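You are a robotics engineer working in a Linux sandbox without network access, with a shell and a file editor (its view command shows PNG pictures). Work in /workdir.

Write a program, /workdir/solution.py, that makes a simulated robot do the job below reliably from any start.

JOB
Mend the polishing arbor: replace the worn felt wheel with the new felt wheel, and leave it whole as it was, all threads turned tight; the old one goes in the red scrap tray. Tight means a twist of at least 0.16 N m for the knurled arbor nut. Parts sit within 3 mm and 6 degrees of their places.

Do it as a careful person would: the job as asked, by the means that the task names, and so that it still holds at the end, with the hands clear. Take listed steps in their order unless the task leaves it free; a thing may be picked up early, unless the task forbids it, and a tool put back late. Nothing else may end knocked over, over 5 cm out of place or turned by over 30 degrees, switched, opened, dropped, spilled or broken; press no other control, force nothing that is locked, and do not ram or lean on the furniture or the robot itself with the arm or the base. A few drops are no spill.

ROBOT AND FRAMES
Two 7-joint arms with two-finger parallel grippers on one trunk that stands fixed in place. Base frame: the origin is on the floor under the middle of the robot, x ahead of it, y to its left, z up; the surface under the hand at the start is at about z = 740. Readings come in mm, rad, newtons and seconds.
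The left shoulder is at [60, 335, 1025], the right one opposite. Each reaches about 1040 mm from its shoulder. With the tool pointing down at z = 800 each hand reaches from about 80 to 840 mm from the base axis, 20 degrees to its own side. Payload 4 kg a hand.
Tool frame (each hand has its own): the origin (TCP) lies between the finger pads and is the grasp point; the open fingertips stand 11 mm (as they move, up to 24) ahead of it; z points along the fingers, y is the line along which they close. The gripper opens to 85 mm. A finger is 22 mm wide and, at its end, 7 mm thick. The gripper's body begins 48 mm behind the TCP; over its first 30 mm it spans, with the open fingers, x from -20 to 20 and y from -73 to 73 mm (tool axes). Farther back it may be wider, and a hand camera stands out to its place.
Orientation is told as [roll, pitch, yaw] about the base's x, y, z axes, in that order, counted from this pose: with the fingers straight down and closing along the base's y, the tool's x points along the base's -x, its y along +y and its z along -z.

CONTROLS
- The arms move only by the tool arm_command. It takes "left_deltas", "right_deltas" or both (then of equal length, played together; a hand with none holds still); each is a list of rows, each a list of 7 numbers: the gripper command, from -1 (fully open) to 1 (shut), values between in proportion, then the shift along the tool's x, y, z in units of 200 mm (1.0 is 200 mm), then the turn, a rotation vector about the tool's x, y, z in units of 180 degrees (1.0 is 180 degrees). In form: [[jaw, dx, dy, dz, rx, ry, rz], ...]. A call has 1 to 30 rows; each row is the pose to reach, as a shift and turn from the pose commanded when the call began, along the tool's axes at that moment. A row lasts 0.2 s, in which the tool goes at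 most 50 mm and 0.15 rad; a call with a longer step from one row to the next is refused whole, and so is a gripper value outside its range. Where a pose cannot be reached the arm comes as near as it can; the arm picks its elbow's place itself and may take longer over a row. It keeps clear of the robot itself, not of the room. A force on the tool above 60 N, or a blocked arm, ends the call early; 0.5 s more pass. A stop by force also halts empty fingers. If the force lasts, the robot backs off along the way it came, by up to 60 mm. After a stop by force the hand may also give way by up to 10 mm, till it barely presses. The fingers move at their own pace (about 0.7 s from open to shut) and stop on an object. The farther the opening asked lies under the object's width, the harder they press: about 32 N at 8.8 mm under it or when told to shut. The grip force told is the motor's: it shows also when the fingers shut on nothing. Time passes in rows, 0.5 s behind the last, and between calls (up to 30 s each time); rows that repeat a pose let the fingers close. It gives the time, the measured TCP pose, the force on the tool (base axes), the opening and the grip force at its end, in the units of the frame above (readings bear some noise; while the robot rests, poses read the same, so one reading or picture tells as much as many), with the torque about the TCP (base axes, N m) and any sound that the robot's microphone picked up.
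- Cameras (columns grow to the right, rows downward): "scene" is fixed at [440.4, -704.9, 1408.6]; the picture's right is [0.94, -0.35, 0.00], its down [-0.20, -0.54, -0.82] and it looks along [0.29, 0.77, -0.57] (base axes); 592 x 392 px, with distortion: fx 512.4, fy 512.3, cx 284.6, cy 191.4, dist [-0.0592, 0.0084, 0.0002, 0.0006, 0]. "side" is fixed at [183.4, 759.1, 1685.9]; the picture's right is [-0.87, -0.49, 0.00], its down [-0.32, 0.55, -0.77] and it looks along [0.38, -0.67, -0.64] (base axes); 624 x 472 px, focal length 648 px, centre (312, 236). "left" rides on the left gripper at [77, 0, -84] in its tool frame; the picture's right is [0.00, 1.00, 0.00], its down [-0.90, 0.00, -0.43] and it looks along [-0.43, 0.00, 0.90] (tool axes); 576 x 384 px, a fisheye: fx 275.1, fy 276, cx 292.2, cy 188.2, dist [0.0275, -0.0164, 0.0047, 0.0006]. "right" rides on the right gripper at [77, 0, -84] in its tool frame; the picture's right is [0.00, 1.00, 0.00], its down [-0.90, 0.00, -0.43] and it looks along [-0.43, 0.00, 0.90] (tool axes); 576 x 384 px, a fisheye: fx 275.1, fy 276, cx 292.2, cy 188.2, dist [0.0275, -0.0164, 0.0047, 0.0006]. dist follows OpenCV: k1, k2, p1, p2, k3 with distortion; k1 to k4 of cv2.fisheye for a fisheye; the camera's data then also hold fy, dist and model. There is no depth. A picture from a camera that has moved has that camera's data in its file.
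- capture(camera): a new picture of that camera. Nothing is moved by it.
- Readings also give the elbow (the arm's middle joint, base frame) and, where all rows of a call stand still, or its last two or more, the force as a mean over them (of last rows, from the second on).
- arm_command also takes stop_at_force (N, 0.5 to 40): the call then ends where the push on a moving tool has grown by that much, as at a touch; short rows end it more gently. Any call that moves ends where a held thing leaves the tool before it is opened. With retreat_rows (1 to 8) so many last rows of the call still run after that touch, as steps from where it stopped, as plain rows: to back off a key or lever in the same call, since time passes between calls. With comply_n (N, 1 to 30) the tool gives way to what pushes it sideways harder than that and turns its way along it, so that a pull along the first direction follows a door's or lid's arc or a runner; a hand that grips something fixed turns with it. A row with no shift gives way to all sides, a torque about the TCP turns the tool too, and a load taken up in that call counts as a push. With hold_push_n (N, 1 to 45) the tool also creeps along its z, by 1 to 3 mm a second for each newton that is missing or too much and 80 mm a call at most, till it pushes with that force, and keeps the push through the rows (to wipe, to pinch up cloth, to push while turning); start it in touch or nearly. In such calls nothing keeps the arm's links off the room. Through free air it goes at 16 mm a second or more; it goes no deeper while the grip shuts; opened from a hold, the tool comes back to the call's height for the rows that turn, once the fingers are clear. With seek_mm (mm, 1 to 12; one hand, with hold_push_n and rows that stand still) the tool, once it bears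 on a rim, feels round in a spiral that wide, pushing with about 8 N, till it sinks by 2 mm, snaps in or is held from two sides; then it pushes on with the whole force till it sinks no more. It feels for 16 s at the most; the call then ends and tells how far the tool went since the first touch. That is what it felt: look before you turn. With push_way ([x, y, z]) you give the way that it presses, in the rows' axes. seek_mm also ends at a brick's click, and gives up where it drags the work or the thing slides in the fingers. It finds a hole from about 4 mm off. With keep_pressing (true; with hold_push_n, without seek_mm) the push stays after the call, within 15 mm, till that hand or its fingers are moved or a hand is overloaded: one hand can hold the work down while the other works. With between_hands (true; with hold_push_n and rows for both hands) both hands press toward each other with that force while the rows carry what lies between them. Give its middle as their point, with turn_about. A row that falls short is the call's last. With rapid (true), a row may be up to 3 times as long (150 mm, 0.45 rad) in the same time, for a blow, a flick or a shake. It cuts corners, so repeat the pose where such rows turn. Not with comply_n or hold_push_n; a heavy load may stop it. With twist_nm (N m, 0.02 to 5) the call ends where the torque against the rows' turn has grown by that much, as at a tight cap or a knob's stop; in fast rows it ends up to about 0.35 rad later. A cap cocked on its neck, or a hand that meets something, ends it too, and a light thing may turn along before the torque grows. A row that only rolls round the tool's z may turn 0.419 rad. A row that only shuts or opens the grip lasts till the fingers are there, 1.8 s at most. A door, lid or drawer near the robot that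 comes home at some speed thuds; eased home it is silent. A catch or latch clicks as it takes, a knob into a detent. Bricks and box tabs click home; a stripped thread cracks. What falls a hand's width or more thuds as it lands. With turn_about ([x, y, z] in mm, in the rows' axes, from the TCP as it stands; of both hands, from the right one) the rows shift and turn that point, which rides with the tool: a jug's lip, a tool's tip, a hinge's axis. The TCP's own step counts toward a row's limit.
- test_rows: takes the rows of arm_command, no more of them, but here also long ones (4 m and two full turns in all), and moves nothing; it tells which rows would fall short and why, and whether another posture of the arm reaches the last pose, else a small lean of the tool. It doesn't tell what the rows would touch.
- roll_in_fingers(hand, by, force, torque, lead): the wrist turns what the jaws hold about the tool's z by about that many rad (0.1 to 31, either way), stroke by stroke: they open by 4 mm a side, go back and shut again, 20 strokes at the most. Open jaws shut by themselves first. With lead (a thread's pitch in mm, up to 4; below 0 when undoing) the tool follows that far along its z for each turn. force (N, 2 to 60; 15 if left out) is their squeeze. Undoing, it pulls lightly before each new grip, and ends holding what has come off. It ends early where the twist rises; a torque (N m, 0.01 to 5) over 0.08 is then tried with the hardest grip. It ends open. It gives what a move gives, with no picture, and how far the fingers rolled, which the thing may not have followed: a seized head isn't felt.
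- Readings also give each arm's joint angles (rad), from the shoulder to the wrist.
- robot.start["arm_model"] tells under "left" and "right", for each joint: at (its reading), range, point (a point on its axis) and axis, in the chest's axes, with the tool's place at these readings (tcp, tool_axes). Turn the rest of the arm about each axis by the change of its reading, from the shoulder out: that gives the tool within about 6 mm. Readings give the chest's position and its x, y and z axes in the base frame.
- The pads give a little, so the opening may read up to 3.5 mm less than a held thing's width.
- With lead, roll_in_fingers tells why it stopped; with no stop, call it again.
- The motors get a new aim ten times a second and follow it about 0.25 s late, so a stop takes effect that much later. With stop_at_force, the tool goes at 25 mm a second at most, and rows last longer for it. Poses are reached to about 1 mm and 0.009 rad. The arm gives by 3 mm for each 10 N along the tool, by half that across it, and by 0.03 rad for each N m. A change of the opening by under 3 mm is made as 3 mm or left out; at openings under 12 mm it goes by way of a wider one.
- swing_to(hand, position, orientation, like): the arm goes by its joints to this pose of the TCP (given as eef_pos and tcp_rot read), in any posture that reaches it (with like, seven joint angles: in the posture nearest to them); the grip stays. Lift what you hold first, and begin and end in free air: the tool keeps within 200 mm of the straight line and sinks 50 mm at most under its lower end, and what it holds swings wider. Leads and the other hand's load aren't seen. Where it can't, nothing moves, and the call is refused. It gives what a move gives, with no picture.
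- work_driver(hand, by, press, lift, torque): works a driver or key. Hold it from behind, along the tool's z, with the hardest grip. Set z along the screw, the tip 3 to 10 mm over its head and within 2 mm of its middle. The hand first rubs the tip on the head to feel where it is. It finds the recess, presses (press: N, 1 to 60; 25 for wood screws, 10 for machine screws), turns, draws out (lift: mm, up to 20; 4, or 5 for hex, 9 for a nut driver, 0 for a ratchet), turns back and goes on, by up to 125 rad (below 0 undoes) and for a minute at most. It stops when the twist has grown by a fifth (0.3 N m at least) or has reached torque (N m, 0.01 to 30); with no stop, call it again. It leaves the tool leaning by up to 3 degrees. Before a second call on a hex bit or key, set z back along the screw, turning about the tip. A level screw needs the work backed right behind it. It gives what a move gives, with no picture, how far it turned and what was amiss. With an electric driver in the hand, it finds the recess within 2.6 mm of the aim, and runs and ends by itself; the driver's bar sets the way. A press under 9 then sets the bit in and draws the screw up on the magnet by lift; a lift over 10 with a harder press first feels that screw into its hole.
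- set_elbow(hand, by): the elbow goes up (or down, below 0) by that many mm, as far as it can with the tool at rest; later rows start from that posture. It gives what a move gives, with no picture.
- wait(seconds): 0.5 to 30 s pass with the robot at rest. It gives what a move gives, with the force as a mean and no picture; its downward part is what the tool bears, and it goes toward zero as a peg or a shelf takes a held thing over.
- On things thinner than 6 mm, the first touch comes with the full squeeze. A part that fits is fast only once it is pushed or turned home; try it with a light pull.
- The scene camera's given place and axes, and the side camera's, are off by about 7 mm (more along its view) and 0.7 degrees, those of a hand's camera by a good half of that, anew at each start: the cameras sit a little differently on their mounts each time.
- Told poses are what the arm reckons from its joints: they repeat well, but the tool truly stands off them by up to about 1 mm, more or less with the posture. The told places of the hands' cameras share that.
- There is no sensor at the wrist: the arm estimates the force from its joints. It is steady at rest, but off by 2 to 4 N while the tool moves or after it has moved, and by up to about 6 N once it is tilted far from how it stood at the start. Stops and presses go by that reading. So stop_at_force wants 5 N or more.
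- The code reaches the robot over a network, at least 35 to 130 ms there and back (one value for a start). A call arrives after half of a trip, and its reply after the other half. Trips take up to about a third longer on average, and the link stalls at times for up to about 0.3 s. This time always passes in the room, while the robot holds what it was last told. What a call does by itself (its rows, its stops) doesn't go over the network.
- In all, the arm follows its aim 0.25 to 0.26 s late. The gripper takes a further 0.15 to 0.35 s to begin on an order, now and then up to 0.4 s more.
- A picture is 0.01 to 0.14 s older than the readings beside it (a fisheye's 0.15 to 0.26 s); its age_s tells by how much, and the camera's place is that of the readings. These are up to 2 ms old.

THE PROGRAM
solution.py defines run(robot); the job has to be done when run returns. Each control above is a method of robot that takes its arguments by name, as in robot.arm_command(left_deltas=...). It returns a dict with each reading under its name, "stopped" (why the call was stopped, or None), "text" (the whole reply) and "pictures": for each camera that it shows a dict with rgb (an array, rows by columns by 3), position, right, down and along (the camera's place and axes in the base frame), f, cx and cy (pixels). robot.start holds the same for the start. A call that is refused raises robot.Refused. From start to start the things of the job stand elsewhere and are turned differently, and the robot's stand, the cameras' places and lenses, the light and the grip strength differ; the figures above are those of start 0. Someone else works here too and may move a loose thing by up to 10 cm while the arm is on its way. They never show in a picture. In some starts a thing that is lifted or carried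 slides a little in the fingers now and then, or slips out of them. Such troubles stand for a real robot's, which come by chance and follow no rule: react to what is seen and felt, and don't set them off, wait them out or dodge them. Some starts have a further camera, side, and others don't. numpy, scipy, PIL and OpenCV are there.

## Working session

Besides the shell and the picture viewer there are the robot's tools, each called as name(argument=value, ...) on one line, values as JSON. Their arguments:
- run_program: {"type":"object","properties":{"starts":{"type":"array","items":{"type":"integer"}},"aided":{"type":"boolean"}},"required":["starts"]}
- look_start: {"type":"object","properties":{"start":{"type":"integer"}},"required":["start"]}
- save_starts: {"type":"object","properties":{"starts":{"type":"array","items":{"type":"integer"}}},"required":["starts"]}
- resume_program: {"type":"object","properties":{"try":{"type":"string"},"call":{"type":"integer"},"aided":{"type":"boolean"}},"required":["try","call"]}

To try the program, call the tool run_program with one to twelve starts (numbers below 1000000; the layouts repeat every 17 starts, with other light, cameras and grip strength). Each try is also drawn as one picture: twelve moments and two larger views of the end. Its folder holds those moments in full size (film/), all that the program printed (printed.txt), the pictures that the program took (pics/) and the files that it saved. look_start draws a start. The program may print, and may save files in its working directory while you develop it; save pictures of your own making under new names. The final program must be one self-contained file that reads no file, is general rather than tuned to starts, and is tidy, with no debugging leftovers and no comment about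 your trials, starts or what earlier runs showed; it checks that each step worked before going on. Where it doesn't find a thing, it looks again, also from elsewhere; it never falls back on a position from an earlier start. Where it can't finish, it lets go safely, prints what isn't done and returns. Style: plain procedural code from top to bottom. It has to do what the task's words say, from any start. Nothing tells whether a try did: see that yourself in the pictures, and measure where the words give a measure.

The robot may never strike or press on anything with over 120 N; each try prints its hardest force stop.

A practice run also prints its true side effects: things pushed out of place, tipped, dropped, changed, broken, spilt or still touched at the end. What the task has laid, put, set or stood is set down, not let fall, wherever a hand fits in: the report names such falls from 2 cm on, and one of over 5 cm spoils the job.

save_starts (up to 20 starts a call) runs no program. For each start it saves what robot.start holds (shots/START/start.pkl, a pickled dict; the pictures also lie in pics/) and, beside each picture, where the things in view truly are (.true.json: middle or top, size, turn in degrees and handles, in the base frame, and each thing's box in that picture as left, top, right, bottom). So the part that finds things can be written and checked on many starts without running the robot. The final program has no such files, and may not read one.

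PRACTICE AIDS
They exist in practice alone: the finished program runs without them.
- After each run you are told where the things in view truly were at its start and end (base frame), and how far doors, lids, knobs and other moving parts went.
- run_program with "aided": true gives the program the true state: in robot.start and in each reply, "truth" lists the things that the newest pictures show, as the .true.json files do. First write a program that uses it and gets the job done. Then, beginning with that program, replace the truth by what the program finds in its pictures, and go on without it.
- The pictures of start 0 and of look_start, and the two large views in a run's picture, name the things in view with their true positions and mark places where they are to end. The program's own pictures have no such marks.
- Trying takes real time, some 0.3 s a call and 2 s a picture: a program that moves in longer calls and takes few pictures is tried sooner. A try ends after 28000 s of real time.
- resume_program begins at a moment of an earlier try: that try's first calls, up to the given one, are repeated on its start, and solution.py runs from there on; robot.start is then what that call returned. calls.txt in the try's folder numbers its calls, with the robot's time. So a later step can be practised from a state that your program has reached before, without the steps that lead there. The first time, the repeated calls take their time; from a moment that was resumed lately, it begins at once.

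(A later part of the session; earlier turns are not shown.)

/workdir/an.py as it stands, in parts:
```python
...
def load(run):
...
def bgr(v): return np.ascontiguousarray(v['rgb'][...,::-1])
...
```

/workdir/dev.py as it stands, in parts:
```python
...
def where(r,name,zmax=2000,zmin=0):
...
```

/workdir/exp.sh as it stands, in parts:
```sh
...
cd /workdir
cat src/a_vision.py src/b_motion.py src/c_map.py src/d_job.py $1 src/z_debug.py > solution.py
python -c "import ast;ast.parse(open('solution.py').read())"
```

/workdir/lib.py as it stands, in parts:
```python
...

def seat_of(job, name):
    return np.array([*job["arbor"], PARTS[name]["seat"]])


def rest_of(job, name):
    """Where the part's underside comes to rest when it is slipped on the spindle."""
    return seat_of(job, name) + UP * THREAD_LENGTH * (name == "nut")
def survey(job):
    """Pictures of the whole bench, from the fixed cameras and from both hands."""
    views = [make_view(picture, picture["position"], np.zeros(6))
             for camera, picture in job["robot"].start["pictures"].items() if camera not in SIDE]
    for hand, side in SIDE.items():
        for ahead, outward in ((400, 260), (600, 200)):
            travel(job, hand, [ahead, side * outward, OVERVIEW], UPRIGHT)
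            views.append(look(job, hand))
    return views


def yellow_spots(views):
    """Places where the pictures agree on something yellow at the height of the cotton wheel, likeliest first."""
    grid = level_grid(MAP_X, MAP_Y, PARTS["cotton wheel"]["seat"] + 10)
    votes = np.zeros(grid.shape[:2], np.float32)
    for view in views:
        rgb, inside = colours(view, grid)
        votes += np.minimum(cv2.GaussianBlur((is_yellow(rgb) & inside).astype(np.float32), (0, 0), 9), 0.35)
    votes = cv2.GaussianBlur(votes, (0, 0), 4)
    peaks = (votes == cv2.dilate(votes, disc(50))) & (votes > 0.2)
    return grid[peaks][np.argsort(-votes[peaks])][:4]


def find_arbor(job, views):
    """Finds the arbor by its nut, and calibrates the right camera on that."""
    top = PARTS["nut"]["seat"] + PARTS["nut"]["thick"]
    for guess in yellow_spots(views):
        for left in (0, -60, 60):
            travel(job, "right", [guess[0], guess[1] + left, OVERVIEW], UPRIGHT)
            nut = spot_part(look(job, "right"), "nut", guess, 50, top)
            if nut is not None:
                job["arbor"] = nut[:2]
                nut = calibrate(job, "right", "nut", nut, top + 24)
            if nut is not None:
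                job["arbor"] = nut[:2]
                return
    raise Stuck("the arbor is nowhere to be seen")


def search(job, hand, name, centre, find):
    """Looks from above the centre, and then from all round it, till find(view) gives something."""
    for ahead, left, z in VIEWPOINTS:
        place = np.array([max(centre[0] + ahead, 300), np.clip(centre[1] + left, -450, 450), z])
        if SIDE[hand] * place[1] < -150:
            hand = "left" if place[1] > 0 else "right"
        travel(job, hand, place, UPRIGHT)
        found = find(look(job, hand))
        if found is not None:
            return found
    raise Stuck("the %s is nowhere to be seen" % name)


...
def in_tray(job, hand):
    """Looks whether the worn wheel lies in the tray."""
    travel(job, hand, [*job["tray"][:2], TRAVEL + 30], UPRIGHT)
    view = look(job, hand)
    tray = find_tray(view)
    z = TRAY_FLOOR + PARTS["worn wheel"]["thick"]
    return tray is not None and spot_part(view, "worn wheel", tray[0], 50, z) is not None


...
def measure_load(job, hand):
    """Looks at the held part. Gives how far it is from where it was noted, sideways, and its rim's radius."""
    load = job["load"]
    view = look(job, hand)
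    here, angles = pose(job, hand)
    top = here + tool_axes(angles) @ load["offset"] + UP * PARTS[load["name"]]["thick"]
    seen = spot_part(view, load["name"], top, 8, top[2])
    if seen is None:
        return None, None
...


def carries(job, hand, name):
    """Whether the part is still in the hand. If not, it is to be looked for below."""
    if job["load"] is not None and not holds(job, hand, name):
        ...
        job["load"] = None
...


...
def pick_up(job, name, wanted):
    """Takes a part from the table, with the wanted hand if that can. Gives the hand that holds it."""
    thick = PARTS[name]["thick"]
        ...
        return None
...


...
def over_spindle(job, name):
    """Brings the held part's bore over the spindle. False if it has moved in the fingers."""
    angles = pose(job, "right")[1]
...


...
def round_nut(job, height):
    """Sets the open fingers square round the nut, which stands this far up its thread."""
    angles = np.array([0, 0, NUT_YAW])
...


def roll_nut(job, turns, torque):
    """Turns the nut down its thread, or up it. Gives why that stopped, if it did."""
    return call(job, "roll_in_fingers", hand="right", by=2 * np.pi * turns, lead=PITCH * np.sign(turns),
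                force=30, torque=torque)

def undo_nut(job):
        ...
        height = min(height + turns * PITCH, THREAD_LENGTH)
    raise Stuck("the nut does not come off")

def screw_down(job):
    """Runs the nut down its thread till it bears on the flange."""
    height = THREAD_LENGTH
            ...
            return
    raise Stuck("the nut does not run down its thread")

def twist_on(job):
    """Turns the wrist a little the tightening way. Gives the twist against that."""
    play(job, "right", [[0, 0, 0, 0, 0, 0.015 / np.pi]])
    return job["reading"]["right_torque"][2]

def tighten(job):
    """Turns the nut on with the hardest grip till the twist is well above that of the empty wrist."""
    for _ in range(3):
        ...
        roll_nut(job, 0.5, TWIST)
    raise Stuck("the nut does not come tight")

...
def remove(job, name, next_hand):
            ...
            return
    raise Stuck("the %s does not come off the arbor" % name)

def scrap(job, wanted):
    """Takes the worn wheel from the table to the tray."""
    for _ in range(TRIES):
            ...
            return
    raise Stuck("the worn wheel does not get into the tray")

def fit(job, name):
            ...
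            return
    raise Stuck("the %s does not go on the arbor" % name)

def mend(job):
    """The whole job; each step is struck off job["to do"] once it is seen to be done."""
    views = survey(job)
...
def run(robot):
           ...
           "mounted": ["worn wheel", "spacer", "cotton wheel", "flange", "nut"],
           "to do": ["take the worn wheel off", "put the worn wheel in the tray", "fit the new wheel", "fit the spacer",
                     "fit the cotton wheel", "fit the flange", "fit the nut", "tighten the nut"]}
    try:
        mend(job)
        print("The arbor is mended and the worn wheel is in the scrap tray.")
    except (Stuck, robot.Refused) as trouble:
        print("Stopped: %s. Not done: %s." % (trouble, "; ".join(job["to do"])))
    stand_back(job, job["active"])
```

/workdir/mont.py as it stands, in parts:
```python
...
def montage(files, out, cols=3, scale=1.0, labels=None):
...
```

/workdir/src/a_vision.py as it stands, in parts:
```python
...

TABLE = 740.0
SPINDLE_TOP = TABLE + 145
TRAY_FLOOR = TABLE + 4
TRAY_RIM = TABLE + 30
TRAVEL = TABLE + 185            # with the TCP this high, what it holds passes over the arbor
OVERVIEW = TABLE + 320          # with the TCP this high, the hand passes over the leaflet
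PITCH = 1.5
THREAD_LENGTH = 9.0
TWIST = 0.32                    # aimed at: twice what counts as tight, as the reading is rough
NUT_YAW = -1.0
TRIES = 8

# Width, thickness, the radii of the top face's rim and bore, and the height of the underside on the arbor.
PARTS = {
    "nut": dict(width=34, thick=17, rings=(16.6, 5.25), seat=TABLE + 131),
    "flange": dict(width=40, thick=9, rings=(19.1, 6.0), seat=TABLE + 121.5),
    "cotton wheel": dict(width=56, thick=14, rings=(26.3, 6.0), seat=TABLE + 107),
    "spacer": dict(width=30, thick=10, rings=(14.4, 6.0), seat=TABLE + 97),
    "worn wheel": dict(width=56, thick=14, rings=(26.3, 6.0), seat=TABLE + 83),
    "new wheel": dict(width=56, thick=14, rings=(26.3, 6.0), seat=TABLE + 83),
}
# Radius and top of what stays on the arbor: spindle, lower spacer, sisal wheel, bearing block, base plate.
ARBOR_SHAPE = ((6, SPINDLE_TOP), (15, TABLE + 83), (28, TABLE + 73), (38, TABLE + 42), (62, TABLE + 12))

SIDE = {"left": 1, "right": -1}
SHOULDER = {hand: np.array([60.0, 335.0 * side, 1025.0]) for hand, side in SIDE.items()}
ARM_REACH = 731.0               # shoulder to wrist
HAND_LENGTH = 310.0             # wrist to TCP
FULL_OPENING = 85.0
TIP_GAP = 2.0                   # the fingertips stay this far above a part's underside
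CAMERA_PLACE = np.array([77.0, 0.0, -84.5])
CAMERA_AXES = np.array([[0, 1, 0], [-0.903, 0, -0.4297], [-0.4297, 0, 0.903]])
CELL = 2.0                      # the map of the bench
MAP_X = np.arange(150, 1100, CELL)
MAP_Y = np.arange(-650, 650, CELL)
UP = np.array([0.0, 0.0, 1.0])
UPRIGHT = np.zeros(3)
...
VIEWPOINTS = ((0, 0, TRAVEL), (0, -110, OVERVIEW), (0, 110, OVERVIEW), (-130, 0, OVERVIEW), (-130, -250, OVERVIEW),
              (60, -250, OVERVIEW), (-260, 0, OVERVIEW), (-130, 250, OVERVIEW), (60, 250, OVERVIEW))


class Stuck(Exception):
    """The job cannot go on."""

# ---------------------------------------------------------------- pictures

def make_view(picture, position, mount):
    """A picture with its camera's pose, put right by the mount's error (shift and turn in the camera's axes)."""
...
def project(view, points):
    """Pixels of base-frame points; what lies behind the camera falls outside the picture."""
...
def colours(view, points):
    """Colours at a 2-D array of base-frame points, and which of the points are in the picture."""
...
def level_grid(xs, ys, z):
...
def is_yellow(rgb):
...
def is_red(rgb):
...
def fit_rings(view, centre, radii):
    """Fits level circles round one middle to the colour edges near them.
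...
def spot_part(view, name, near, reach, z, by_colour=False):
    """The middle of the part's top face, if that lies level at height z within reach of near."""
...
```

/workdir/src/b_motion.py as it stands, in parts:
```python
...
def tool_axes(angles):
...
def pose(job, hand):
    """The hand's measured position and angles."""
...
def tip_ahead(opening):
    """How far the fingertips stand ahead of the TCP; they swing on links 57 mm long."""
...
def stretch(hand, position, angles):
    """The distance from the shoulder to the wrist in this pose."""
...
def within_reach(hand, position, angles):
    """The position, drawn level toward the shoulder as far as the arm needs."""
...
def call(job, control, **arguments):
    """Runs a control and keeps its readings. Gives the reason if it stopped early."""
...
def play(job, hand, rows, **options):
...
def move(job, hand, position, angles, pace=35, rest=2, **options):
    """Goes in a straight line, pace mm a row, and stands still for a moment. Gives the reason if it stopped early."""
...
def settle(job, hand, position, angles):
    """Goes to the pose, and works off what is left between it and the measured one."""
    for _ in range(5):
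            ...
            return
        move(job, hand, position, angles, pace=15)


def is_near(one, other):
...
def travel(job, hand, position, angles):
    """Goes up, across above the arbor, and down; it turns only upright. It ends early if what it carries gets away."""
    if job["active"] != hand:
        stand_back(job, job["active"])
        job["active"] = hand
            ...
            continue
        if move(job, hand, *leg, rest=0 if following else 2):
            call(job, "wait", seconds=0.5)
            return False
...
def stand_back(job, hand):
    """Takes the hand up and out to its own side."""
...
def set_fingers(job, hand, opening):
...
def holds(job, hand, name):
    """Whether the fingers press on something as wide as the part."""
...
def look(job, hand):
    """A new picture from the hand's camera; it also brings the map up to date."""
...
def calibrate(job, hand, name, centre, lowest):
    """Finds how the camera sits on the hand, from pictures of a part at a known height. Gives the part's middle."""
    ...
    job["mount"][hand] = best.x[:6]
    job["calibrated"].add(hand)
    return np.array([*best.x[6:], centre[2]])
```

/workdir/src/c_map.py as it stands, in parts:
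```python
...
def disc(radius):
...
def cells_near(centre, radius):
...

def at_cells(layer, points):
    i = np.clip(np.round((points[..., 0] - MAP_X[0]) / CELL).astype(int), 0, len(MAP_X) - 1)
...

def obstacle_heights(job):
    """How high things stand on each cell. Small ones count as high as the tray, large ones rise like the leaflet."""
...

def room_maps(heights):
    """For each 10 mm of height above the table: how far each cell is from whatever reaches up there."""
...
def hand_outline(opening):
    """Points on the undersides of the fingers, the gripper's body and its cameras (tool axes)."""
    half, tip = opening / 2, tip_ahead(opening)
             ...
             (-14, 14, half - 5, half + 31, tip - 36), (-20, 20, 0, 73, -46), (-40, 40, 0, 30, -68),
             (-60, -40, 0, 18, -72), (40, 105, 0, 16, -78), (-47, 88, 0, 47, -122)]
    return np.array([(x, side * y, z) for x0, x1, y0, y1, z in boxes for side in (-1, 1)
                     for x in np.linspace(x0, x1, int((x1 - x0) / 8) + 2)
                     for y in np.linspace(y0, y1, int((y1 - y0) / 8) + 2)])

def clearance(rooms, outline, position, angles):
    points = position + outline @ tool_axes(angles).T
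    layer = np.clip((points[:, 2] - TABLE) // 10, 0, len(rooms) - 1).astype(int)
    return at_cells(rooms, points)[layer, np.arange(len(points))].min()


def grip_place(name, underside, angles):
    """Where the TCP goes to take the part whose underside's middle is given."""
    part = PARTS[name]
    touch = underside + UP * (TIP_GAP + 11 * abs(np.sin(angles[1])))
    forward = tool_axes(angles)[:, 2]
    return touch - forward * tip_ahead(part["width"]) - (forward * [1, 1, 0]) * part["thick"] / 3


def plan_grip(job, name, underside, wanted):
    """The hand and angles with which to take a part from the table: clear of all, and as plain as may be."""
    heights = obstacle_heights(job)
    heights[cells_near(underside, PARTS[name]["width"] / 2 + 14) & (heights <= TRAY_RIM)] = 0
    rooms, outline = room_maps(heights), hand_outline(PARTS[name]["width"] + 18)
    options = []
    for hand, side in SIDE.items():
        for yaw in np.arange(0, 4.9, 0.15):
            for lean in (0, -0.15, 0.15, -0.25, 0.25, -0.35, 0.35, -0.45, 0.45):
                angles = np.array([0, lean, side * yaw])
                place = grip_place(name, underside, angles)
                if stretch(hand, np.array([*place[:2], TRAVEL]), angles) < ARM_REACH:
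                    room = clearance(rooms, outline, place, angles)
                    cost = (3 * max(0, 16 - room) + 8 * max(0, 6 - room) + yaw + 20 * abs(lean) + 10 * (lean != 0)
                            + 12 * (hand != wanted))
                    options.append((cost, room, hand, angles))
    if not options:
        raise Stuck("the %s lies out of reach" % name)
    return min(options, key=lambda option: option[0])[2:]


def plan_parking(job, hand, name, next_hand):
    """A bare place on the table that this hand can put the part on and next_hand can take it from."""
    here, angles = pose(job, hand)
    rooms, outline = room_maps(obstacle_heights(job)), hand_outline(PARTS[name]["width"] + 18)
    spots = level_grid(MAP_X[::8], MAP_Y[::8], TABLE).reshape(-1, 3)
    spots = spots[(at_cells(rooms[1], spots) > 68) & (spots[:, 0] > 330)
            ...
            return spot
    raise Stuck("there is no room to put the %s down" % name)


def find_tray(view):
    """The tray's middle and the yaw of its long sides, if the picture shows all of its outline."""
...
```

View /workdir/v/a.png

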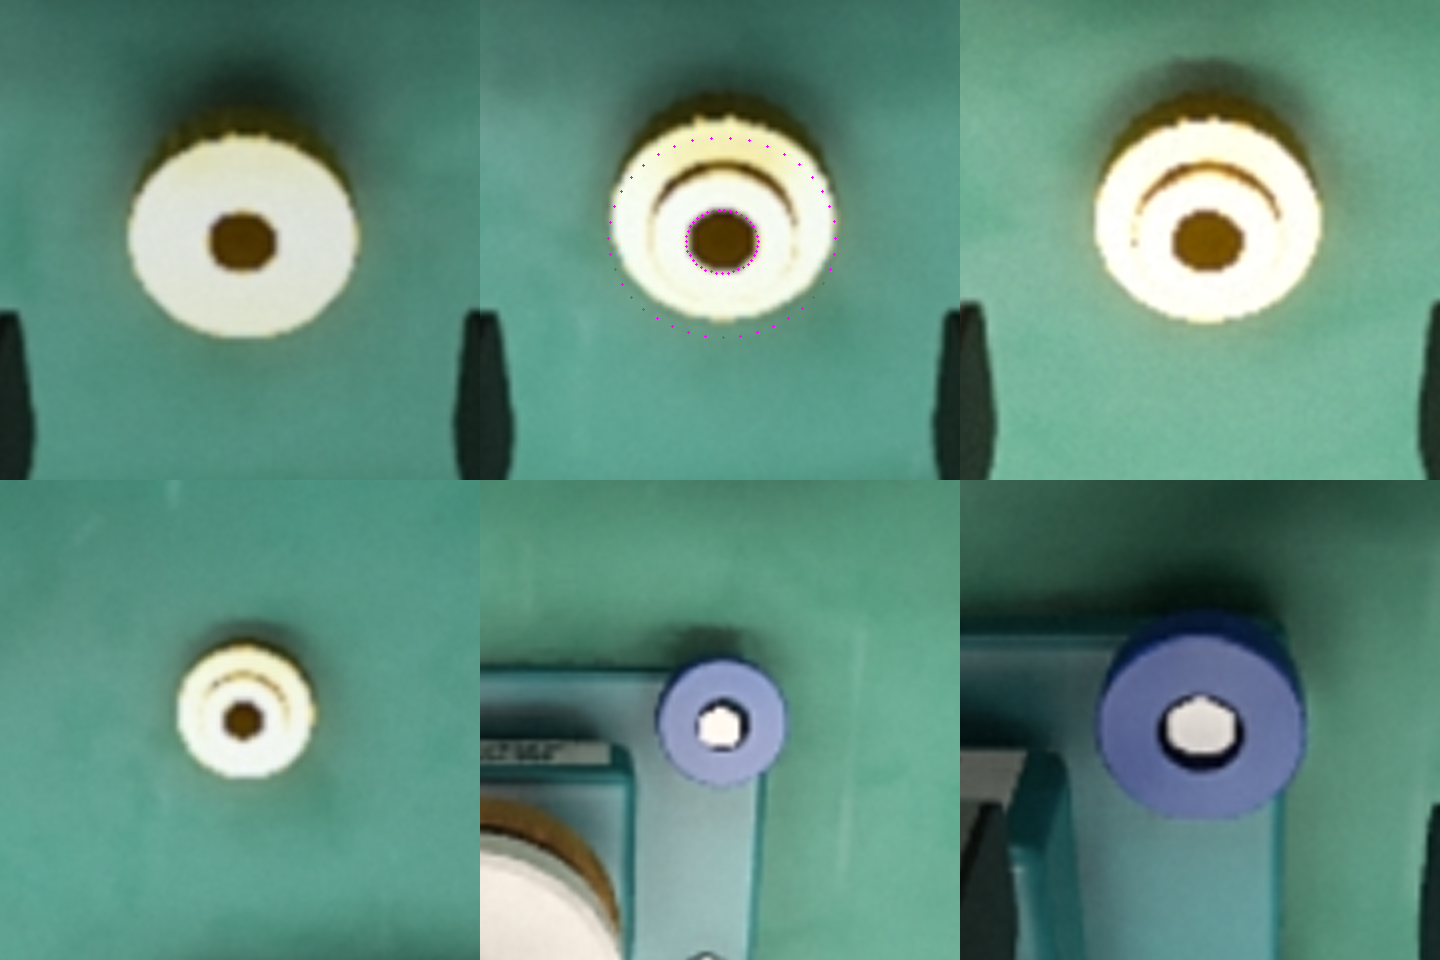

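```bash
cd /workdir && cat > t12.py <<'E'
from an import *
V3,C=load('012_start3')
S=pickle.load(open('shots/0/start.pkl','rb'))
print([ (j['range']) for j in S['arm_model']['right']['joints']] if isinstance(S['arm_model']['right'],dict) and 'joints' in S['arm_model']['right'] else S['arm_model']['right'])
import json
for n in (0,3,5,8,11,14):
    T=json.load(open(glob.glob(f'shots/{n}/**/*scene*.true.json',recursive=True)[0]))
    T=T if isinstance(T,list) else T.get('things',T)
    print(n,[(t['name'],t.get('centre',t.get('top')),t['size'],t['yaw']) for t in T if 'sisal' in t['name'] or ('arbor' in t['name'] and not any(k in t['name'] for k in ('spacer','flange','nut')))])
ims=[]
ks=[k for k in V3 if k>200][:12]
for k,z in ((248,750),(264,750),(264,782),(248,782)):
    g=level_grid(700+np.arange(100,-100,-0.5),-100+np.arange(100,-100,-0.5),z)
    rgb,ins=colours(V3[k],g); im=np.ascontiguousarray(rgb[...,::-1].astype(np.uint8))
    for i in range(0,400,40): im[i,::4]=(0,0,255); im[::4,i]=(0,0,255)
    ims.append(im)
montage(ims+[cv2.resize(bgr(V3[248]),(600,400))[:,100:500],cv2.resize(bgr(V3[264]),(600,400))[:,100:500]],'v/a.png',cols=3)
V,_=load('012_start15')
for k in V:
    if 90<k<115: print(k,[(t['centre'],t['tilt']) for t in V[k]['truth'] if 'flange' in t['name']])
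E
python t12.py
```

```text
{'at': [-0.54734, 0.29531, -1.19066, 1.4097, 0.27367, 1.61792, 2.52636], 'range': [[-3.05433, 3.05433], [-2.19911, 2.19911], [-3.05433, 3.05433], [0.03491, 2.53073], [-3.05433, 3.05433], [-2.04204, 2.04204], [-3.05433, 3.05433]], 'point': [[60.0, -330.0, -128.4], [57.2, -334.6, 0.0], [106.2, -371.9, 201.3], [154.8, -398.8, 404.3], [321.3, -273.8, 415.8], [407.7, -212.6, 420.7], [407.5, -212.5, 253.3]], 'axis': [[0.0, 0.0, 1.0], [0.5204, 0.8539, 0.0], [-0.2485, 0.1514, -0.9567], [-0.5655, 0.7793, 0.2702], [-0.8161, -0.576, -0.0469], [-0.5766, 0.817, 0.0002], [0.0003, -0.0001, 1.0]], 'slides': [False, False, False, False, False, False, False], 'tcp': [407.5, -212.4, 111.2], 'tool_axes': [[-1.0, 0.0006, 0.0003], [0.0006, 1.0, 0.0001], [-0.0003, 0.0001, -1.0]]}
0 [('sisal wheel', [700.0, -100.0, 806.0], [56.0, 56.0, 14.0], -90.0)]
3 [('sisal wheel', [700.0, -100.0, 806.0], [56.0, 56.0, 14.0], -90.0)]
5 [('sisal wheel', [550.0, 0.0, 806.0], [56.0, 56.0, 14.0], -90.0)]
8 [('sisal wheel', [700.0, -150.0, 806.0], [56.0, 56.0, 14.0], -90.0)]
11 [('sisal wheel', [700.0, -150.0, 806.0], [56.0, 56.0, 14.0], -90.0)]
14 [('sisal wheel', [600.0, -50.0, 806.0], [56.0, 56.0, 14.0], -90.0)]
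93 [([598.0, 54.0, 906.0], 0)]
107 [([600.0, 52.0, 744.0], 0)]
109 [([600.0, 52.0, 744.0], 0)]
```

View /workdir/v/a.png

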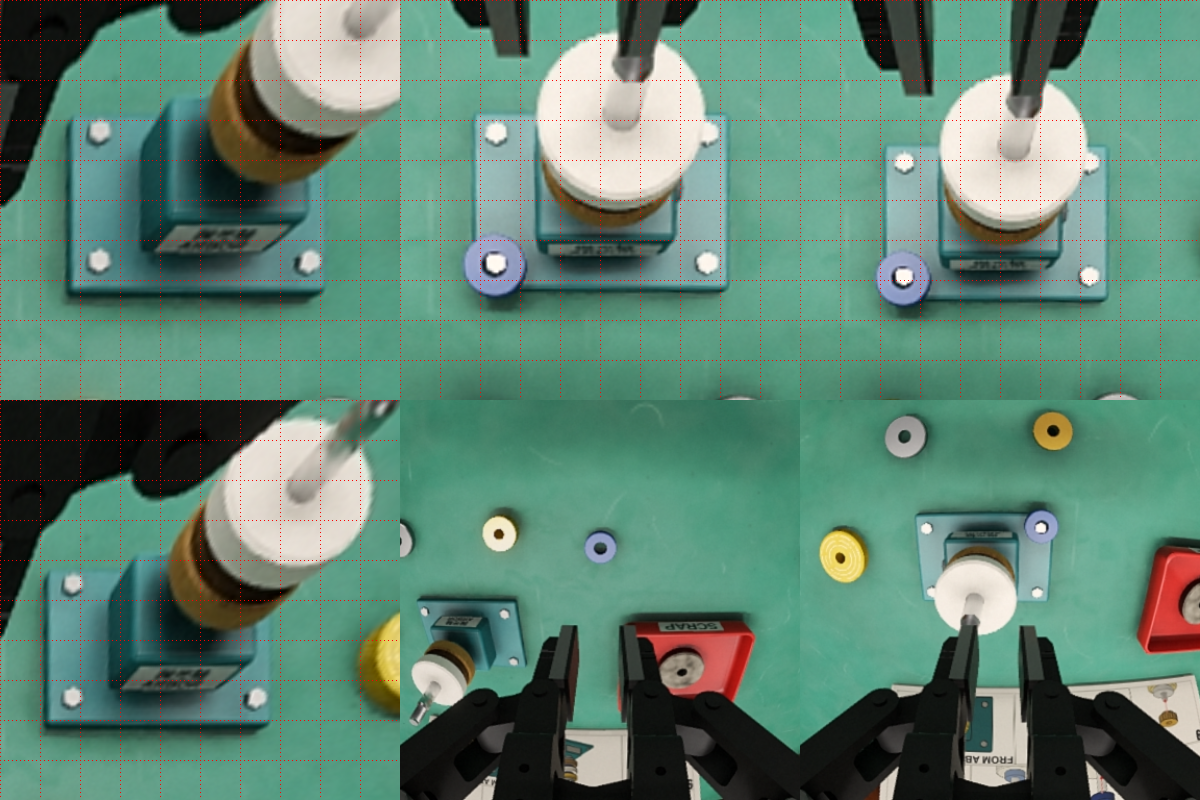

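```bash
cd /workdir && mkdir -p old && cp -r src old/src_012 && python - <<'E'
import re
p='src/a_vision.py'; s=open(p).read()
a=s.index("TABLE = 740.0"); b=s.index("SIDE = {")
s=s[:a]+'''TABLE = 740.0
SPINDLE_TOP = TABLE + 145
PLATE_TOP = TABLE + 10
TRAY_FLOOR = TABLE + 4
TRAY_RIM = TABLE + 30
TRAVEL = TABLE + 185            # with the TCP this high, what it holds passes over the arbor
OVERVIEW = TABLE + 320          # with the TCP this high, the hand passes over the leaflet
PITCH = 1.5
THREAD_LENGTH = 9.0
TWIST = 0.32                    # aimed at: twice what counts as tight, as the reading is rough
NUT_YAW = -1.0
KNURL = 11.5                    # the thickness of the nut without the collar on its underside
TRIES = 12

# Width, thickness, the radii of the top face's rim and bore, and the height of the middle on the arbor.
PARTS = {
    "nut": dict(width=34, thick=17, rings=(16.6, 5.25), seat=TABLE + 139.5),
    "flange": dict(width=40, thick=9, rings=(19.1, 6.0), seat=TABLE + 125.5),
    "cotton wheel": dict(width=56, thick=14, rings=(26.3, 6.0), seat=TABLE + 114),
    "spacer": dict(width=30, thick=10, rings=(14.4, 6.0), seat=TABLE + 102),
    "worn wheel": dict(width=56, thick=14, rings=(26.3, 6.0), seat=TABLE + 90),
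    "new wheel": dict(width=56, thick=14, rings=(26.3, 6.0), seat=TABLE + 90),
}
# What stays on the arbor. Radius, foot and top of the spindle, the lower spacer and the sisal wheel;
# length, width and top of the bearing block and the base plate.
ARBOR_ROUNDS = ((7, TABLE + 42, SPINDLE_TOP), (15, TABLE + 73, TABLE + 83), (28, TABLE + 59, TABLE + 73))
ARBOR_BOXES = (((54, 66), TABLE + 42), ((88, 126), PLATE_TOP))
TRAY_INSIDE = (136, 106)

'''+s[b:]
s=s.replace('''TIP_GAP = 2.0                   # the fingertips stay this far above a part's underside
''','''TIP_GAP = 2.0                   # the fingertips stay this far above what a part lies on
LEANS = (-0.66, 0.91)           # the hand can lean this far by the table: a quarter turn in all
ROLLING_YAW = 1.2               # with this yaw it leans sideways to its arm
''')
s=s.replace('''              (60, -250, OVERVIEW), (-260, 0, OVERVIEW), (-130, 250, OVERVIEW), (60, 250, OVERVIEW))
''','''              (60, -250, OVERVIEW), (-260, 0, OVERVIEW), (-130, 250, OVERVIEW), (60, 250, OVERVIEW))
CLOSE_VIEWPOINTS = ((0, 170, TRAVEL), (-70, 100, TRAVEL), (30, 0, TRAVEL), (-70, -100, TRAVEL), (0, -170, TRAVEL))
''')
s=s.rstrip('\n')+'''


def outline_pixels(view, middles, axes, radius, thick):
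    """Pixels round the outline of a disc, for each of these middles and axes."""
    across = np.cross(axes, [0.36, 0.48, 0.8])
    across /= np.linalg.norm(across, axis=-1, keepdims=True)
    turn = np.linspace(0, 2 * np.pi, 24, endpoint=False)[:, None]
    spokes = across[:, None] * np.cos(turn) + np.cross(axes, across)[:, None] * np.sin(turn)
    sight = (view["position"] - middles)[:, None]
    far_rim = np.sign((spokes * sight).sum(-1) - radius) * np.sign((axes[:, None] * sight).sum(-1))
    return project(view, middles[:, None] + radius * spokes - far_rim[..., None] * axes[:, None] * thick / 2)


def evidence(view, name, known):
    """For each pixel: 1 where it may show the part, -1 where it shows something else, 0 where one cannot tell.

    known lists upright cylinders, as middle, radius and thickness, that must not be taken for the part."""
    rgb = view["rgb"].astype(np.float32)
    r, g, b = np.moveaxis(rgb, -1, 0)
    if name == "spacer":
        match = np.minimum((b - 1.17 * g) / (g + 8) / 0.08, (r - 0.45 * g) / (g + 8) / 0.1)
    else:
        match = np.minimum((0.14 * (g + 8) - (g - r)) / (g + 8) / 0.06, (1.25 * g + 8 - b) / (g + 8) / 0.1)
    match = np.where(is_red(rgb), -1, np.clip(match, -1, 1)).astype(np.float32)
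    unsure = np.zeros(match.shape, np.uint8)
    for middle, radius, thick in known:
        pixels = outline_pixels(view, middle[None], UP[None], radius + 2, thick + 4)[0]
        if pixels.min() > -100:
            cv2.fillPoly(unsure, [np.round(pixels).astype(np.int32)], 1)
    match = np.where(unsure > 0, np.minimum(match, 0), match)
    match[int(project(view, view["tcp"] + view["tool"] @ [14, 0, 25])[1]):] = 0
    return cv2.GaussianBlur(match, (0, 0), 0.7)


def sample(image, pixels):
    return cv2.remap(image, pixels.astype(np.float32), None, cv2.INTER_LINEAR)


def likely_places(views, matches, name):
    """Places just above the table where the pictures agree on a patch of the part's size, likeliest first."""
    grid = level_grid(MAP_X, MAP_Y, TABLE + 14)
    votes = sum(np.maximum(sample(match, project(view, grid)), 0) for view, match in zip(views, matches))
    size = PARTS[name]["width"] / CELL / 3
    votes = cv2.GaussianBlur(votes, (0, 0), size) - 1.3 * cv2.GaussianBlur(votes, (0, 0), 2.5 * size)
    peaks = (votes == cv2.dilate(votes, disc(20))) & (votes > 0.05)
    return grid[peaks][np.argsort(-votes[peaks])][:5]


def half_height(name, axes):
    """How far the lowest point of the part's disc lies under its middle."""
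    rise = np.abs(axes[..., 2])
    return PARTS[name]["width"] / 2 * np.sqrt(np.maximum(1 - rise ** 2, 0)) + disc_thickness(name) / 2 * rise


def disc_thickness(name):
    return KNURL if name == "nut" else PARTS[name]["thick"]


def fit_disc(views, matches, name, guess):
    """Fits the part's outline, in any pose, to the pictures. Gives how well it fits (1 at best), middle and axis."""
    random = np.random.default_rng(0)
    radius, thick = PARTS[name]["width"] / 2, disc_thickness(name)
    middles, axes = guess[None], UP[None]
    for spread in np.geomspace(12, 0.3, 12):
        picks = random.integers(len(middles), size=700)
        middles = np.vstack([middles, middles[picks] + random.normal(0, spread, (700, 3))])
        axes = np.vstack([axes, axes[picks] + random.normal(0, spread / 10, (700, 3))])
        axes /= np.linalg.norm(axes, axis=-1, keepdims=True)
        middles[:, 2] = np.maximum(middles[:, 2], TABLE - 1 + half_height(name, axes))
        scores = np.zeros(len(middles))
        for view, match in zip(views, matches):
            for margin in (-3.5, -1.2, 1.2, 3.5):
                pixels = outline_pixels(view, middles, axes, radius + margin, thick + 2 * margin)
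                scores -= np.sign(margin) * sample(match, pixels).mean(1) / (4 * len(views))
        best = np.argsort(-scores)[:40]
        middles, axes, score = middles[best], axes[best], scores[best[0]]
    return score, middles[0], axes[0]
'''
open(p,'w').write(s)

p='src/b_motion.py'; s=open(p).read()
s=s.replace('''    """Goes to the pose, and works off what is left between it and the measured one."""''','''    """Goes to the pose, and works off what is left between it and the measured one. False if it meets something."""''')
s=s.replace('''            return
        move(job, hand, position, angles, pace=15)
''','''            break
        if move(job, hand, position, angles, pace=5, stop_at_force=GUARD):
            return False
    return True
''')
s=s.replace('''    """Goes up, across above the arbor, and down; it turns only upright. It ends early if what it carries gets away."""''',
'''    """Goes up, across above the arbor, and down; it turns only upright.

    False if it meets something on the way down, or if what it carries gets away."""''')
s=s.replace('''        if move(job, hand, *leg, rest=0 if following else 2):
''','''        gently = {"stop_at_force": GUARD} if leg[0][2] < TRAVEL - 5 else {}
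        if move(job, hand, *leg, rest=0 if following else 2, **gently):
''')
open(p,'w').write(s)
p='src/a_vision.py'; s=open(p).read()
s=s.replace("TRIES = 12\n","GUARD = 14.0                    # a push of this much means that the hand has met something\nTRIES = 12\n")
open(p,'w').write(s)

p='src/c_map.py'; s=open(p).read()
a=s.index("def obstacle_heights"); b=s.index("def room_maps")
s=s[:a]+'''def known_rounds(job, name):
    """Middle, radius and thickness of the spindle, of what is on it and of the loose parts, but for the one named."""
    middles = {**job["places"], **{other: seat_of(job, other) for other in job["mounted"]}}
    return ([(np.array([*job["arbor"], (foot + top) / 2]), radius, top - foot) for radius, foot, top in ARBOR_ROUNDS]
            + [(middle, PARTS[other]["width"] / 2, PARTS[other]["thick"])
               for other, middle in middles.items() if other != name])


def obstacle_heights(job, name=None):
    """How high things stand on each cell, but for the part named.

    Of unknown things, small ones count as high as the tray, and large ones rise like the leaflet."""
    blocked = cv2.morphologyEx((~job["free"]).astype(np.uint8), cv2.MORPH_CLOSE, disc(6))
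    large = cv2.morphologyEx(blocked, cv2.MORPH_OPEN, disc(75))
    large = (cv2.dilate(large, disc(35)) & blocked) > 0
    depth = np.zeros(large.shape)
    for i in range(1, len(MAP_X)):
        depth[i] = (depth[i - 1] + CELL) * large[i]
    heights = np.where(blocked > 0, TRAY_RIM + np.minimum(2.2 * depth, 250), 0.0)
    if name in job["places"]:
        heights[cells_near(job["places"][name], PARTS[name]["width"] / 2 + 14) & (heights <= TRAY_RIM)] = 0
    if job["tray"] is not None:
        heights[cells_in_box(job["tray"], np.add(TRAY_INSIDE, 14), job["tray yaw"])] = TRAY_RIM
        heights[cells_in_box(job["tray"], TRAY_INSIDE, job["tray yaw"])] = TRAY_FLOOR
    heights[cells_in_box(job["arbor"], np.add(ARBOR_BOXES[1][0], 16), 0)] = 0
    shapes = [(cells_in_box(job["arbor"], size, 0), top) for size, top in ARBOR_BOXES]
    shapes += [(cells_near(middle, radius), middle[2] + thick / 2) for middle, radius, thick in known_rounds(job, name)]
    for cells, top in shapes:
        heights[cells] = np.maximum(heights[cells], top)
    return heights


'''+s[b:]
s=s.replace('''def at_cells(''','''def cells_in_box(centre, size, yaw):
    x, y = MAP_X[:, None] - centre[0], MAP_Y[None, :] - centre[1]
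    return ((np.abs(x * np.cos(yaw) + y * np.sin(yaw)) <= size[0] / 2)
            & (np.abs(y * np.cos(yaw) - x * np.sin(yaw)) <= size[1] / 2))


def at_cells(''')
s=s.replace('''             (-60, -40, 0, 18, -72), (40, 105, 0, 16, -78), (-47, 88, 0, 47, -122)]
''','''             (-60, -40, 0, 18, -72), (40, 105, 0, 16, -78), (-47, 88, 0, 47, -122)]
    boxes += [(-47, 47, 0, 47, z) for z in (-170, -220, -270)]
''').replace("the gripper's body and its cameras (tool axes)","the gripper's body, its cameras and the wrist (tool axes)")
a=s.index("def clearance"); b=s.index("def find_tray")
s=s[:a]+'''def clearance(rooms, outline, position, angles):
    """How far the hand keeps off everything; where it doesn't, minus the number of its points that meet something."""
    points = position + outline @ tool_axes(angles).T
    layer = np.clip((points[:, 2] - TABLE) // 10, 0, len(rooms) - 1).astype(int)
    room = at_cells(rooms, points)[layer, np.arange(len(points))]
    return room.min() - np.sum(room == 0)


def grip_place(name, middle, angles, below=None):
    """Where the TCP goes to take a part by its middle, which lies so far above what it rests on (flat, if not told)."""
    floor = middle[2] - (PARTS[name]["thick"] / 2 if below is None else below)
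    forward = tool_axes(angles)[:, 2]
    tips = middle + 6.5 * forward
    tips[2] = max(tips[2], floor + TIP_GAP + 11 * abs(np.sin(angles[1])))
    return tips - forward * tip_ahead(PARTS[name]["width"])


def plan_grip(job, name, wanted, axis=UP, below=None):
    """The hand and angles with which to take a loose part across its width: clear of all, and as plain as may be."""
    middle = job["places"][name]
    heights = obstacle_heights(job, name)
    heights[heights <= middle[2]] = 0
    rooms, outline = room_maps(heights), hand_outline(PARTS[name]["width"] + 18)
    options = []
    for hand, side in SIDE.items():
        for yaw in np.arange(0, 4.9, 0.15):
            skew = abs(tool_axes([0, 0, side * yaw])[:, 1] @ axis)
            for lean in (0, -0.15, 0.15, -0.25, 0.25, -0.35, 0.35, -0.45, 0.45, -0.6, 0.6, 0.75):
                angles = np.array([0, lean, side * yaw])
                place = grip_place(name, middle, angles, below)
                if skew < 0.4 and 330 < stretch(hand, np.array([*place[:2], TRAVEL]), angles) < ARM_REACH:
                    room = clearance(rooms, outline, place, angles)
                    missed = sum(np.abs(angles - earlier).max() < 0.25 for earlier in job["missed"])
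                    cost = (3 * max(0, 16 - room) + 8 * max(0, 6 - room) + yaw + 20 * abs(lean) + 10 * (lean != 0)
                            + 12 * (hand != wanted) + 60 * skew + 20 * missed)
                    options.append((cost, hand, angles))
    if not options:
        raise Stuck("the %s lies out of reach" % name)
    return min(options, key=lambda option: option[0])[1:]


def plan_parking(job, hand, name, next_hand, postures):
    """A bare place on the table where this hand has room at all these angles, and next_hand has too."""
    here, _ = pose(job, hand)
    rooms, outline = room_maps(obstacle_heights(job, name)), hand_outline(PARTS[name]["width"] + 18)
    spots = level_grid(MAP_X[::8], MAP_Y[::8], TABLE).reshape(-1, 3)
    good = (at_cells(rooms[1], spots) > 68) & (spots[:, 0] > 330)
    for which, angles in [(next_hand, UPRIGHT)] + [(hand, angles) for angles in postures]:
        reach = stretch(which, spots + UP * (TRAVEL - TABLE), angles)
        good &= (reach > 330) & (reach < ARM_REACH - 25)
    for spot in sorted(spots[good], key=lambda spot: np.linalg.norm(spot[:2] - here[:2])):
        middle = spot + UP * PARTS[name]["thick"] / 2
        if all(clearance(rooms, outline, grip_place(name, middle, a), a) > 25 for a in (*postures, UPRIGHT)):
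            return spot
    raise Stuck("there is no room to put the %s down" % name)


'''+s[b:]
s=s.replace('''def known_rounds(''','''def seat_of(job, name):
    """Where the part's middle is on the mended arbor."""
    return np.array([*job["arbor"], PARTS[name]["seat"]])


def known_rounds(''')
open(p,'w').write(s)
E
cat > src/d_job.py <<'E'


# ---------------------------------------------------------------- finding things

def survey(job):
    """Pictures of the whole bench, from the fixed cameras and from both hands."""
    views = [make_view(picture, picture["position"], np.zeros(6))
             for camera, picture in job["robot"].start["pictures"].items() if camera not in SIDE]
    for hand, side in SIDE.items():
        for ahead, outward in ((400, 260), (600, 200)):
            travel(job, hand, [ahead, side * outward, OVERVIEW], UPRIGHT)
            views.append(look(job, hand))
    return views


def yellow_spots(views):
    """Places where the pictures agree on something yellow at the height of the cotton wheel, likeliest first."""
    grid = level_grid(MAP_X, MAP_Y, PARTS["cotton wheel"]["seat"] + 3)
    votes = np.zeros(grid.shape[:2], np.float32)
    for view in views:
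        rgb, inside = colours(view, grid)
        votes += np.minimum(cv2.GaussianBlur((is_yellow(rgb) & inside).astype(np.float32), (0, 0), 9), 0.35)
    votes = cv2.GaussianBlur(votes, (0, 0), 4)
    peaks = (votes == cv2.dilate(votes, disc(50))) & (votes > 0.2)
    return grid[peaks][np.argsort(-votes[peaks])][:4]


def find_arbor(job, views):
    """Finds the arbor by its nut, and calibrates the right camera on that."""
    top = PARTS["nut"]["seat"] + PARTS["nut"]["thick"] / 2
    for guess in yellow_spots(views):
        for left in (0, -60, 60):
            travel(job, "right", [guess[0], guess[1] + left, OVERVIEW], UPRIGHT)
            nut = spot_part(look(job, "right"), "nut", guess, 50, top)
            if nut is not None:
                job["arbor"] = nut[:2]
                nut = calibrate(job, "right", "nut", nut, top + 24)
            if nut is not None:
                job["arbor"] = nut[:2]
                return
    raise Stuck("the arbor is nowhere to be seen")


def views_round(job, hand, centre, viewpoints):
    """Pictures from the viewpoints round the centre, one after the other."""
    for ahead, left, z in viewpoints:
        place = np.array([max(centre[0] + ahead, 300), np.clip(centre[1] + left, -450, 450), z])
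        nearest = hand if SIDE[hand] * place[1] > -180 else "left" if place[1] > 0 else "right"
        place = within_reach(nearest, place, UPRIGHT)
        if clearance(room_maps(obstacle_heights(job)), hand_outline(FULL_OPENING), place, UPRIGHT) < 20:
            place[2] = OVERVIEW
        travel(job, nearest, place, UPRIGHT)
        yield look(job, nearest)


def spot_loose(view, name):
    """The middle of the part, if the picture shows it lying flat on the table."""
    top = spot_part(view, name, view["tcp"], 260, TABLE + PARTS[name]["thick"], by_colour=True)
    return None if top is None else top - UP * PARTS[name]["thick"] / 2


def locate(job, name, views):
    """Finds a part in any pose, by its outline in several pictures. Notes its middle, and gives its axis."""
    for other in set(job["places"]) - {name} - set(job["mounted"]):
        seen = [middle for middle in (spot_loose(view, other) for view in views[:3]) if middle is not None]
        if seen:
            job["places"][other] = seen[0]
    known = known_rounds(job, name) + [(np.array([*job["arbor"], TABLE + 26]), 34, 26)]
    matches = [evidence(view, name, known) for view in views]
    fits = [fit_disc(views, matches, name, guess) for guess in likely_places(views, matches, name)]
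    score, middle, axis = max(fits, key=lambda fit: fit[0], default=(0, None, None))
    if score < 0.15:
        raise Stuck("the %s is nowhere to be seen" % name)
    job["places"][name] = middle
    return axis


def find_part(job, hand, name):
    """Looks for a loose part and notes its middle. True if it seems to lie flat on the table."""
    views = []
    for view in views_round(job, hand, job["places"].get(name, job["arbor"]), VIEWPOINTS):
        middle = spot_loose(view, name)
        if middle is not None:
            job["places"][name] = middle
            return not at_cells(cells_in_box(job["arbor"], np.add(ARBOR_BOXES[1][0], PARTS[name]["width"]), 0), middle)
        views.append(view)
    locate(job, name, views)
    return False


def find_scrap_tray(job, views):
    for view in views:
        tray = find_tray(view)
        if tray is not None:
            job["tray"], job["tray yaw"] = tray
            return True
    return False


def search_scrap_tray(job, hand):
    centre = job["arbor"] if job["tray"] is None else job["tray"]
    if not find_scrap_tray(job, views_round(job, hand, centre, VIEWPOINTS)):
        raise Stuck("the scrap tray is nowhere to be seen")


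def in_tray(job, hand):
    """Looks whether the worn wheel lies in the tray."""
    z = TRAY_FLOOR + PARTS["worn wheel"]["thick"]
    return any(find_scrap_tray(job, [view]) and spot_part(view, "worn wheel", job["tray"], 50, z) is not None
               for view in views_round(job, hand, job["tray"], VIEWPOINTS[:4]))


# ---------------------------------------------------------------- handling the parts

def lower(job, hand, position, angles):
    """Goes down gently till it bears, 6 mm past the position at most. Gives how far above that the hand then is."""
    for _ in range(3):
        before = pose(job, hand)[0][2]
        move(job, hand, position - 6 * UP, angles, pace=3, rest=0, stop_at_force=6)
        height = pose(job, hand)[0][2]
        if height < position[2] + 2 or height > before - 1:
            break
    return height - position[2]


def rise(job, hand, z, **options):
    here, angles = pose(job, hand)
    return move(job, hand, within_reach(hand, [*here[:2], max(z, here[2])], angles), angles, rest=0, **options)


def let_go(job, hand, name, margin=16):
    set_fingers(job, hand, PARTS[name]["width"] + margin)
    job["load"] = None
    rise(job, hand, pose(job, hand)[0][2] + 20, pace=10)
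    rise(job, hand, TRAVEL)


def feel_height(job, name):
    """Feels, with a fingertip either side of the spindle, how far above its seat the part stands; None if it's gone."""
    job["opening"]["right"] = 18
    angles = pose(job, "right")[1] * UP
    travel(job, "right", [*job["arbor"], TRAVEL], angles)
    height = lower(job, "right", seat_of(job, name) + UP * (PARTS[name]["thick"] / 2 + tip_ahead(18)), angles)
    rise(job, "right", TRAVEL)
    return height if height > -4 else None


def note_load(job, hand, name, middle):
    """Notes where the middle of the held part is in the hand."""
    here, angles = pose(job, hand)
    job["load"] = dict(name=name, hand=hand, offset=(middle - here) @ tool_axes(angles), rim=None)


def place_for_load(job, middle, angles):
    """Where the TCP goes to bring the held part's middle to this place."""
    return middle - tool_axes(angles) @ job["load"]["offset"]


def measure_load(job, hand):
    """Looks at the held part. Gives how far it is from where it was noted, sideways, and its rim's radius."""
    load = job["load"]
    view = look(job, hand)
    here, angles = pose(job, hand)
    top = here + tool_axes(angles) @ load["offset"] + UP * PARTS[load["name"]]["thick"] / 2
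    seen = spot_part(view, load["name"], top, 8, top[2])
    if seen is None:
        return None, None
    return seen - top, fit_rings(view, seen, PARTS[load["name"]]["rings"])[1][0]


def carries(job, hand, name):
    """Whether the part is still in the hand. If not, it is to be looked for below."""
    if job["load"] is not None and not holds(job, hand, name):
        job["places"][name] = np.array([*pose(job, hand)[0][:2], TABLE])
        job["load"] = None
        job["opening"][hand] = PARTS[name]["width"] + 16
        rise(job, hand, TRAVEL)
    return job["load"] is not None


def grip(job, hand, name, middle, angles, below=None, leeway=2):
    """Goes down round the part with open fingers and shuts them on it; they may be stopped short by the leeway."""
    place = grip_place(name, middle, angles, below)
    clear = settle(job, hand, place + UP * (PARTS[name]["thick"] + 4), angles)
    if clear and move(job, hand, place, angles, pace=5, stop_at_force=8):
        short = pose(job, hand)[0][2] - place[2]
        clear, place = short < leeway, place + UP * max(short + 1, 0)
    if not clear:
        rise(job, hand, TRAVEL)
        return False
    settle(job, hand, place, angles)
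    set_fingers(job, hand, PARTS[name]["width"] - 10)
    if not holds(job, hand, name):
        let_go(job, hand, name)
        return False
    note_load(job, hand, name, middle)
    return True


def set_down(job, hand, name, next_hand, postures, below):
    """Lowers the held part, at the first of these angles, on to a bare place that next_hand reaches, and keeps hold.

    Its middle lies so far above its lowest point. False if it got away."""
    angles, spot = postures[0], None
    for _ in range(TRIES):
        earlier, spot = spot, plan_parking(job, hand, name, next_hand, postures)
        place = place_for_load(job, spot + UP * below, angles)
        if earlier is None or np.linalg.norm(spot - earlier) > 20:
            travel(job, hand, [*place[:2], TRAVEL], angles)
        elif travel(job, hand, place + UP * 22, angles) and lower(job, hand, place, angles) < 12:
            job["places"][name] = spot + UP * below
            job["free"] &= ~cells_near(spot, PARTS[name]["width"] / 2)
            return carries(job, hand, name)
        elif carries(job, hand, name):
            job["free"] &= ~cells_near(spot, 20)
            rise(job, hand, TRAVEL)
            continue
        if not carries(job, hand, name):
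            return False
        look(job, hand)
    raise Stuck("there is no room to put the %s down" % name)


def park(job, hand, name, next_hand):
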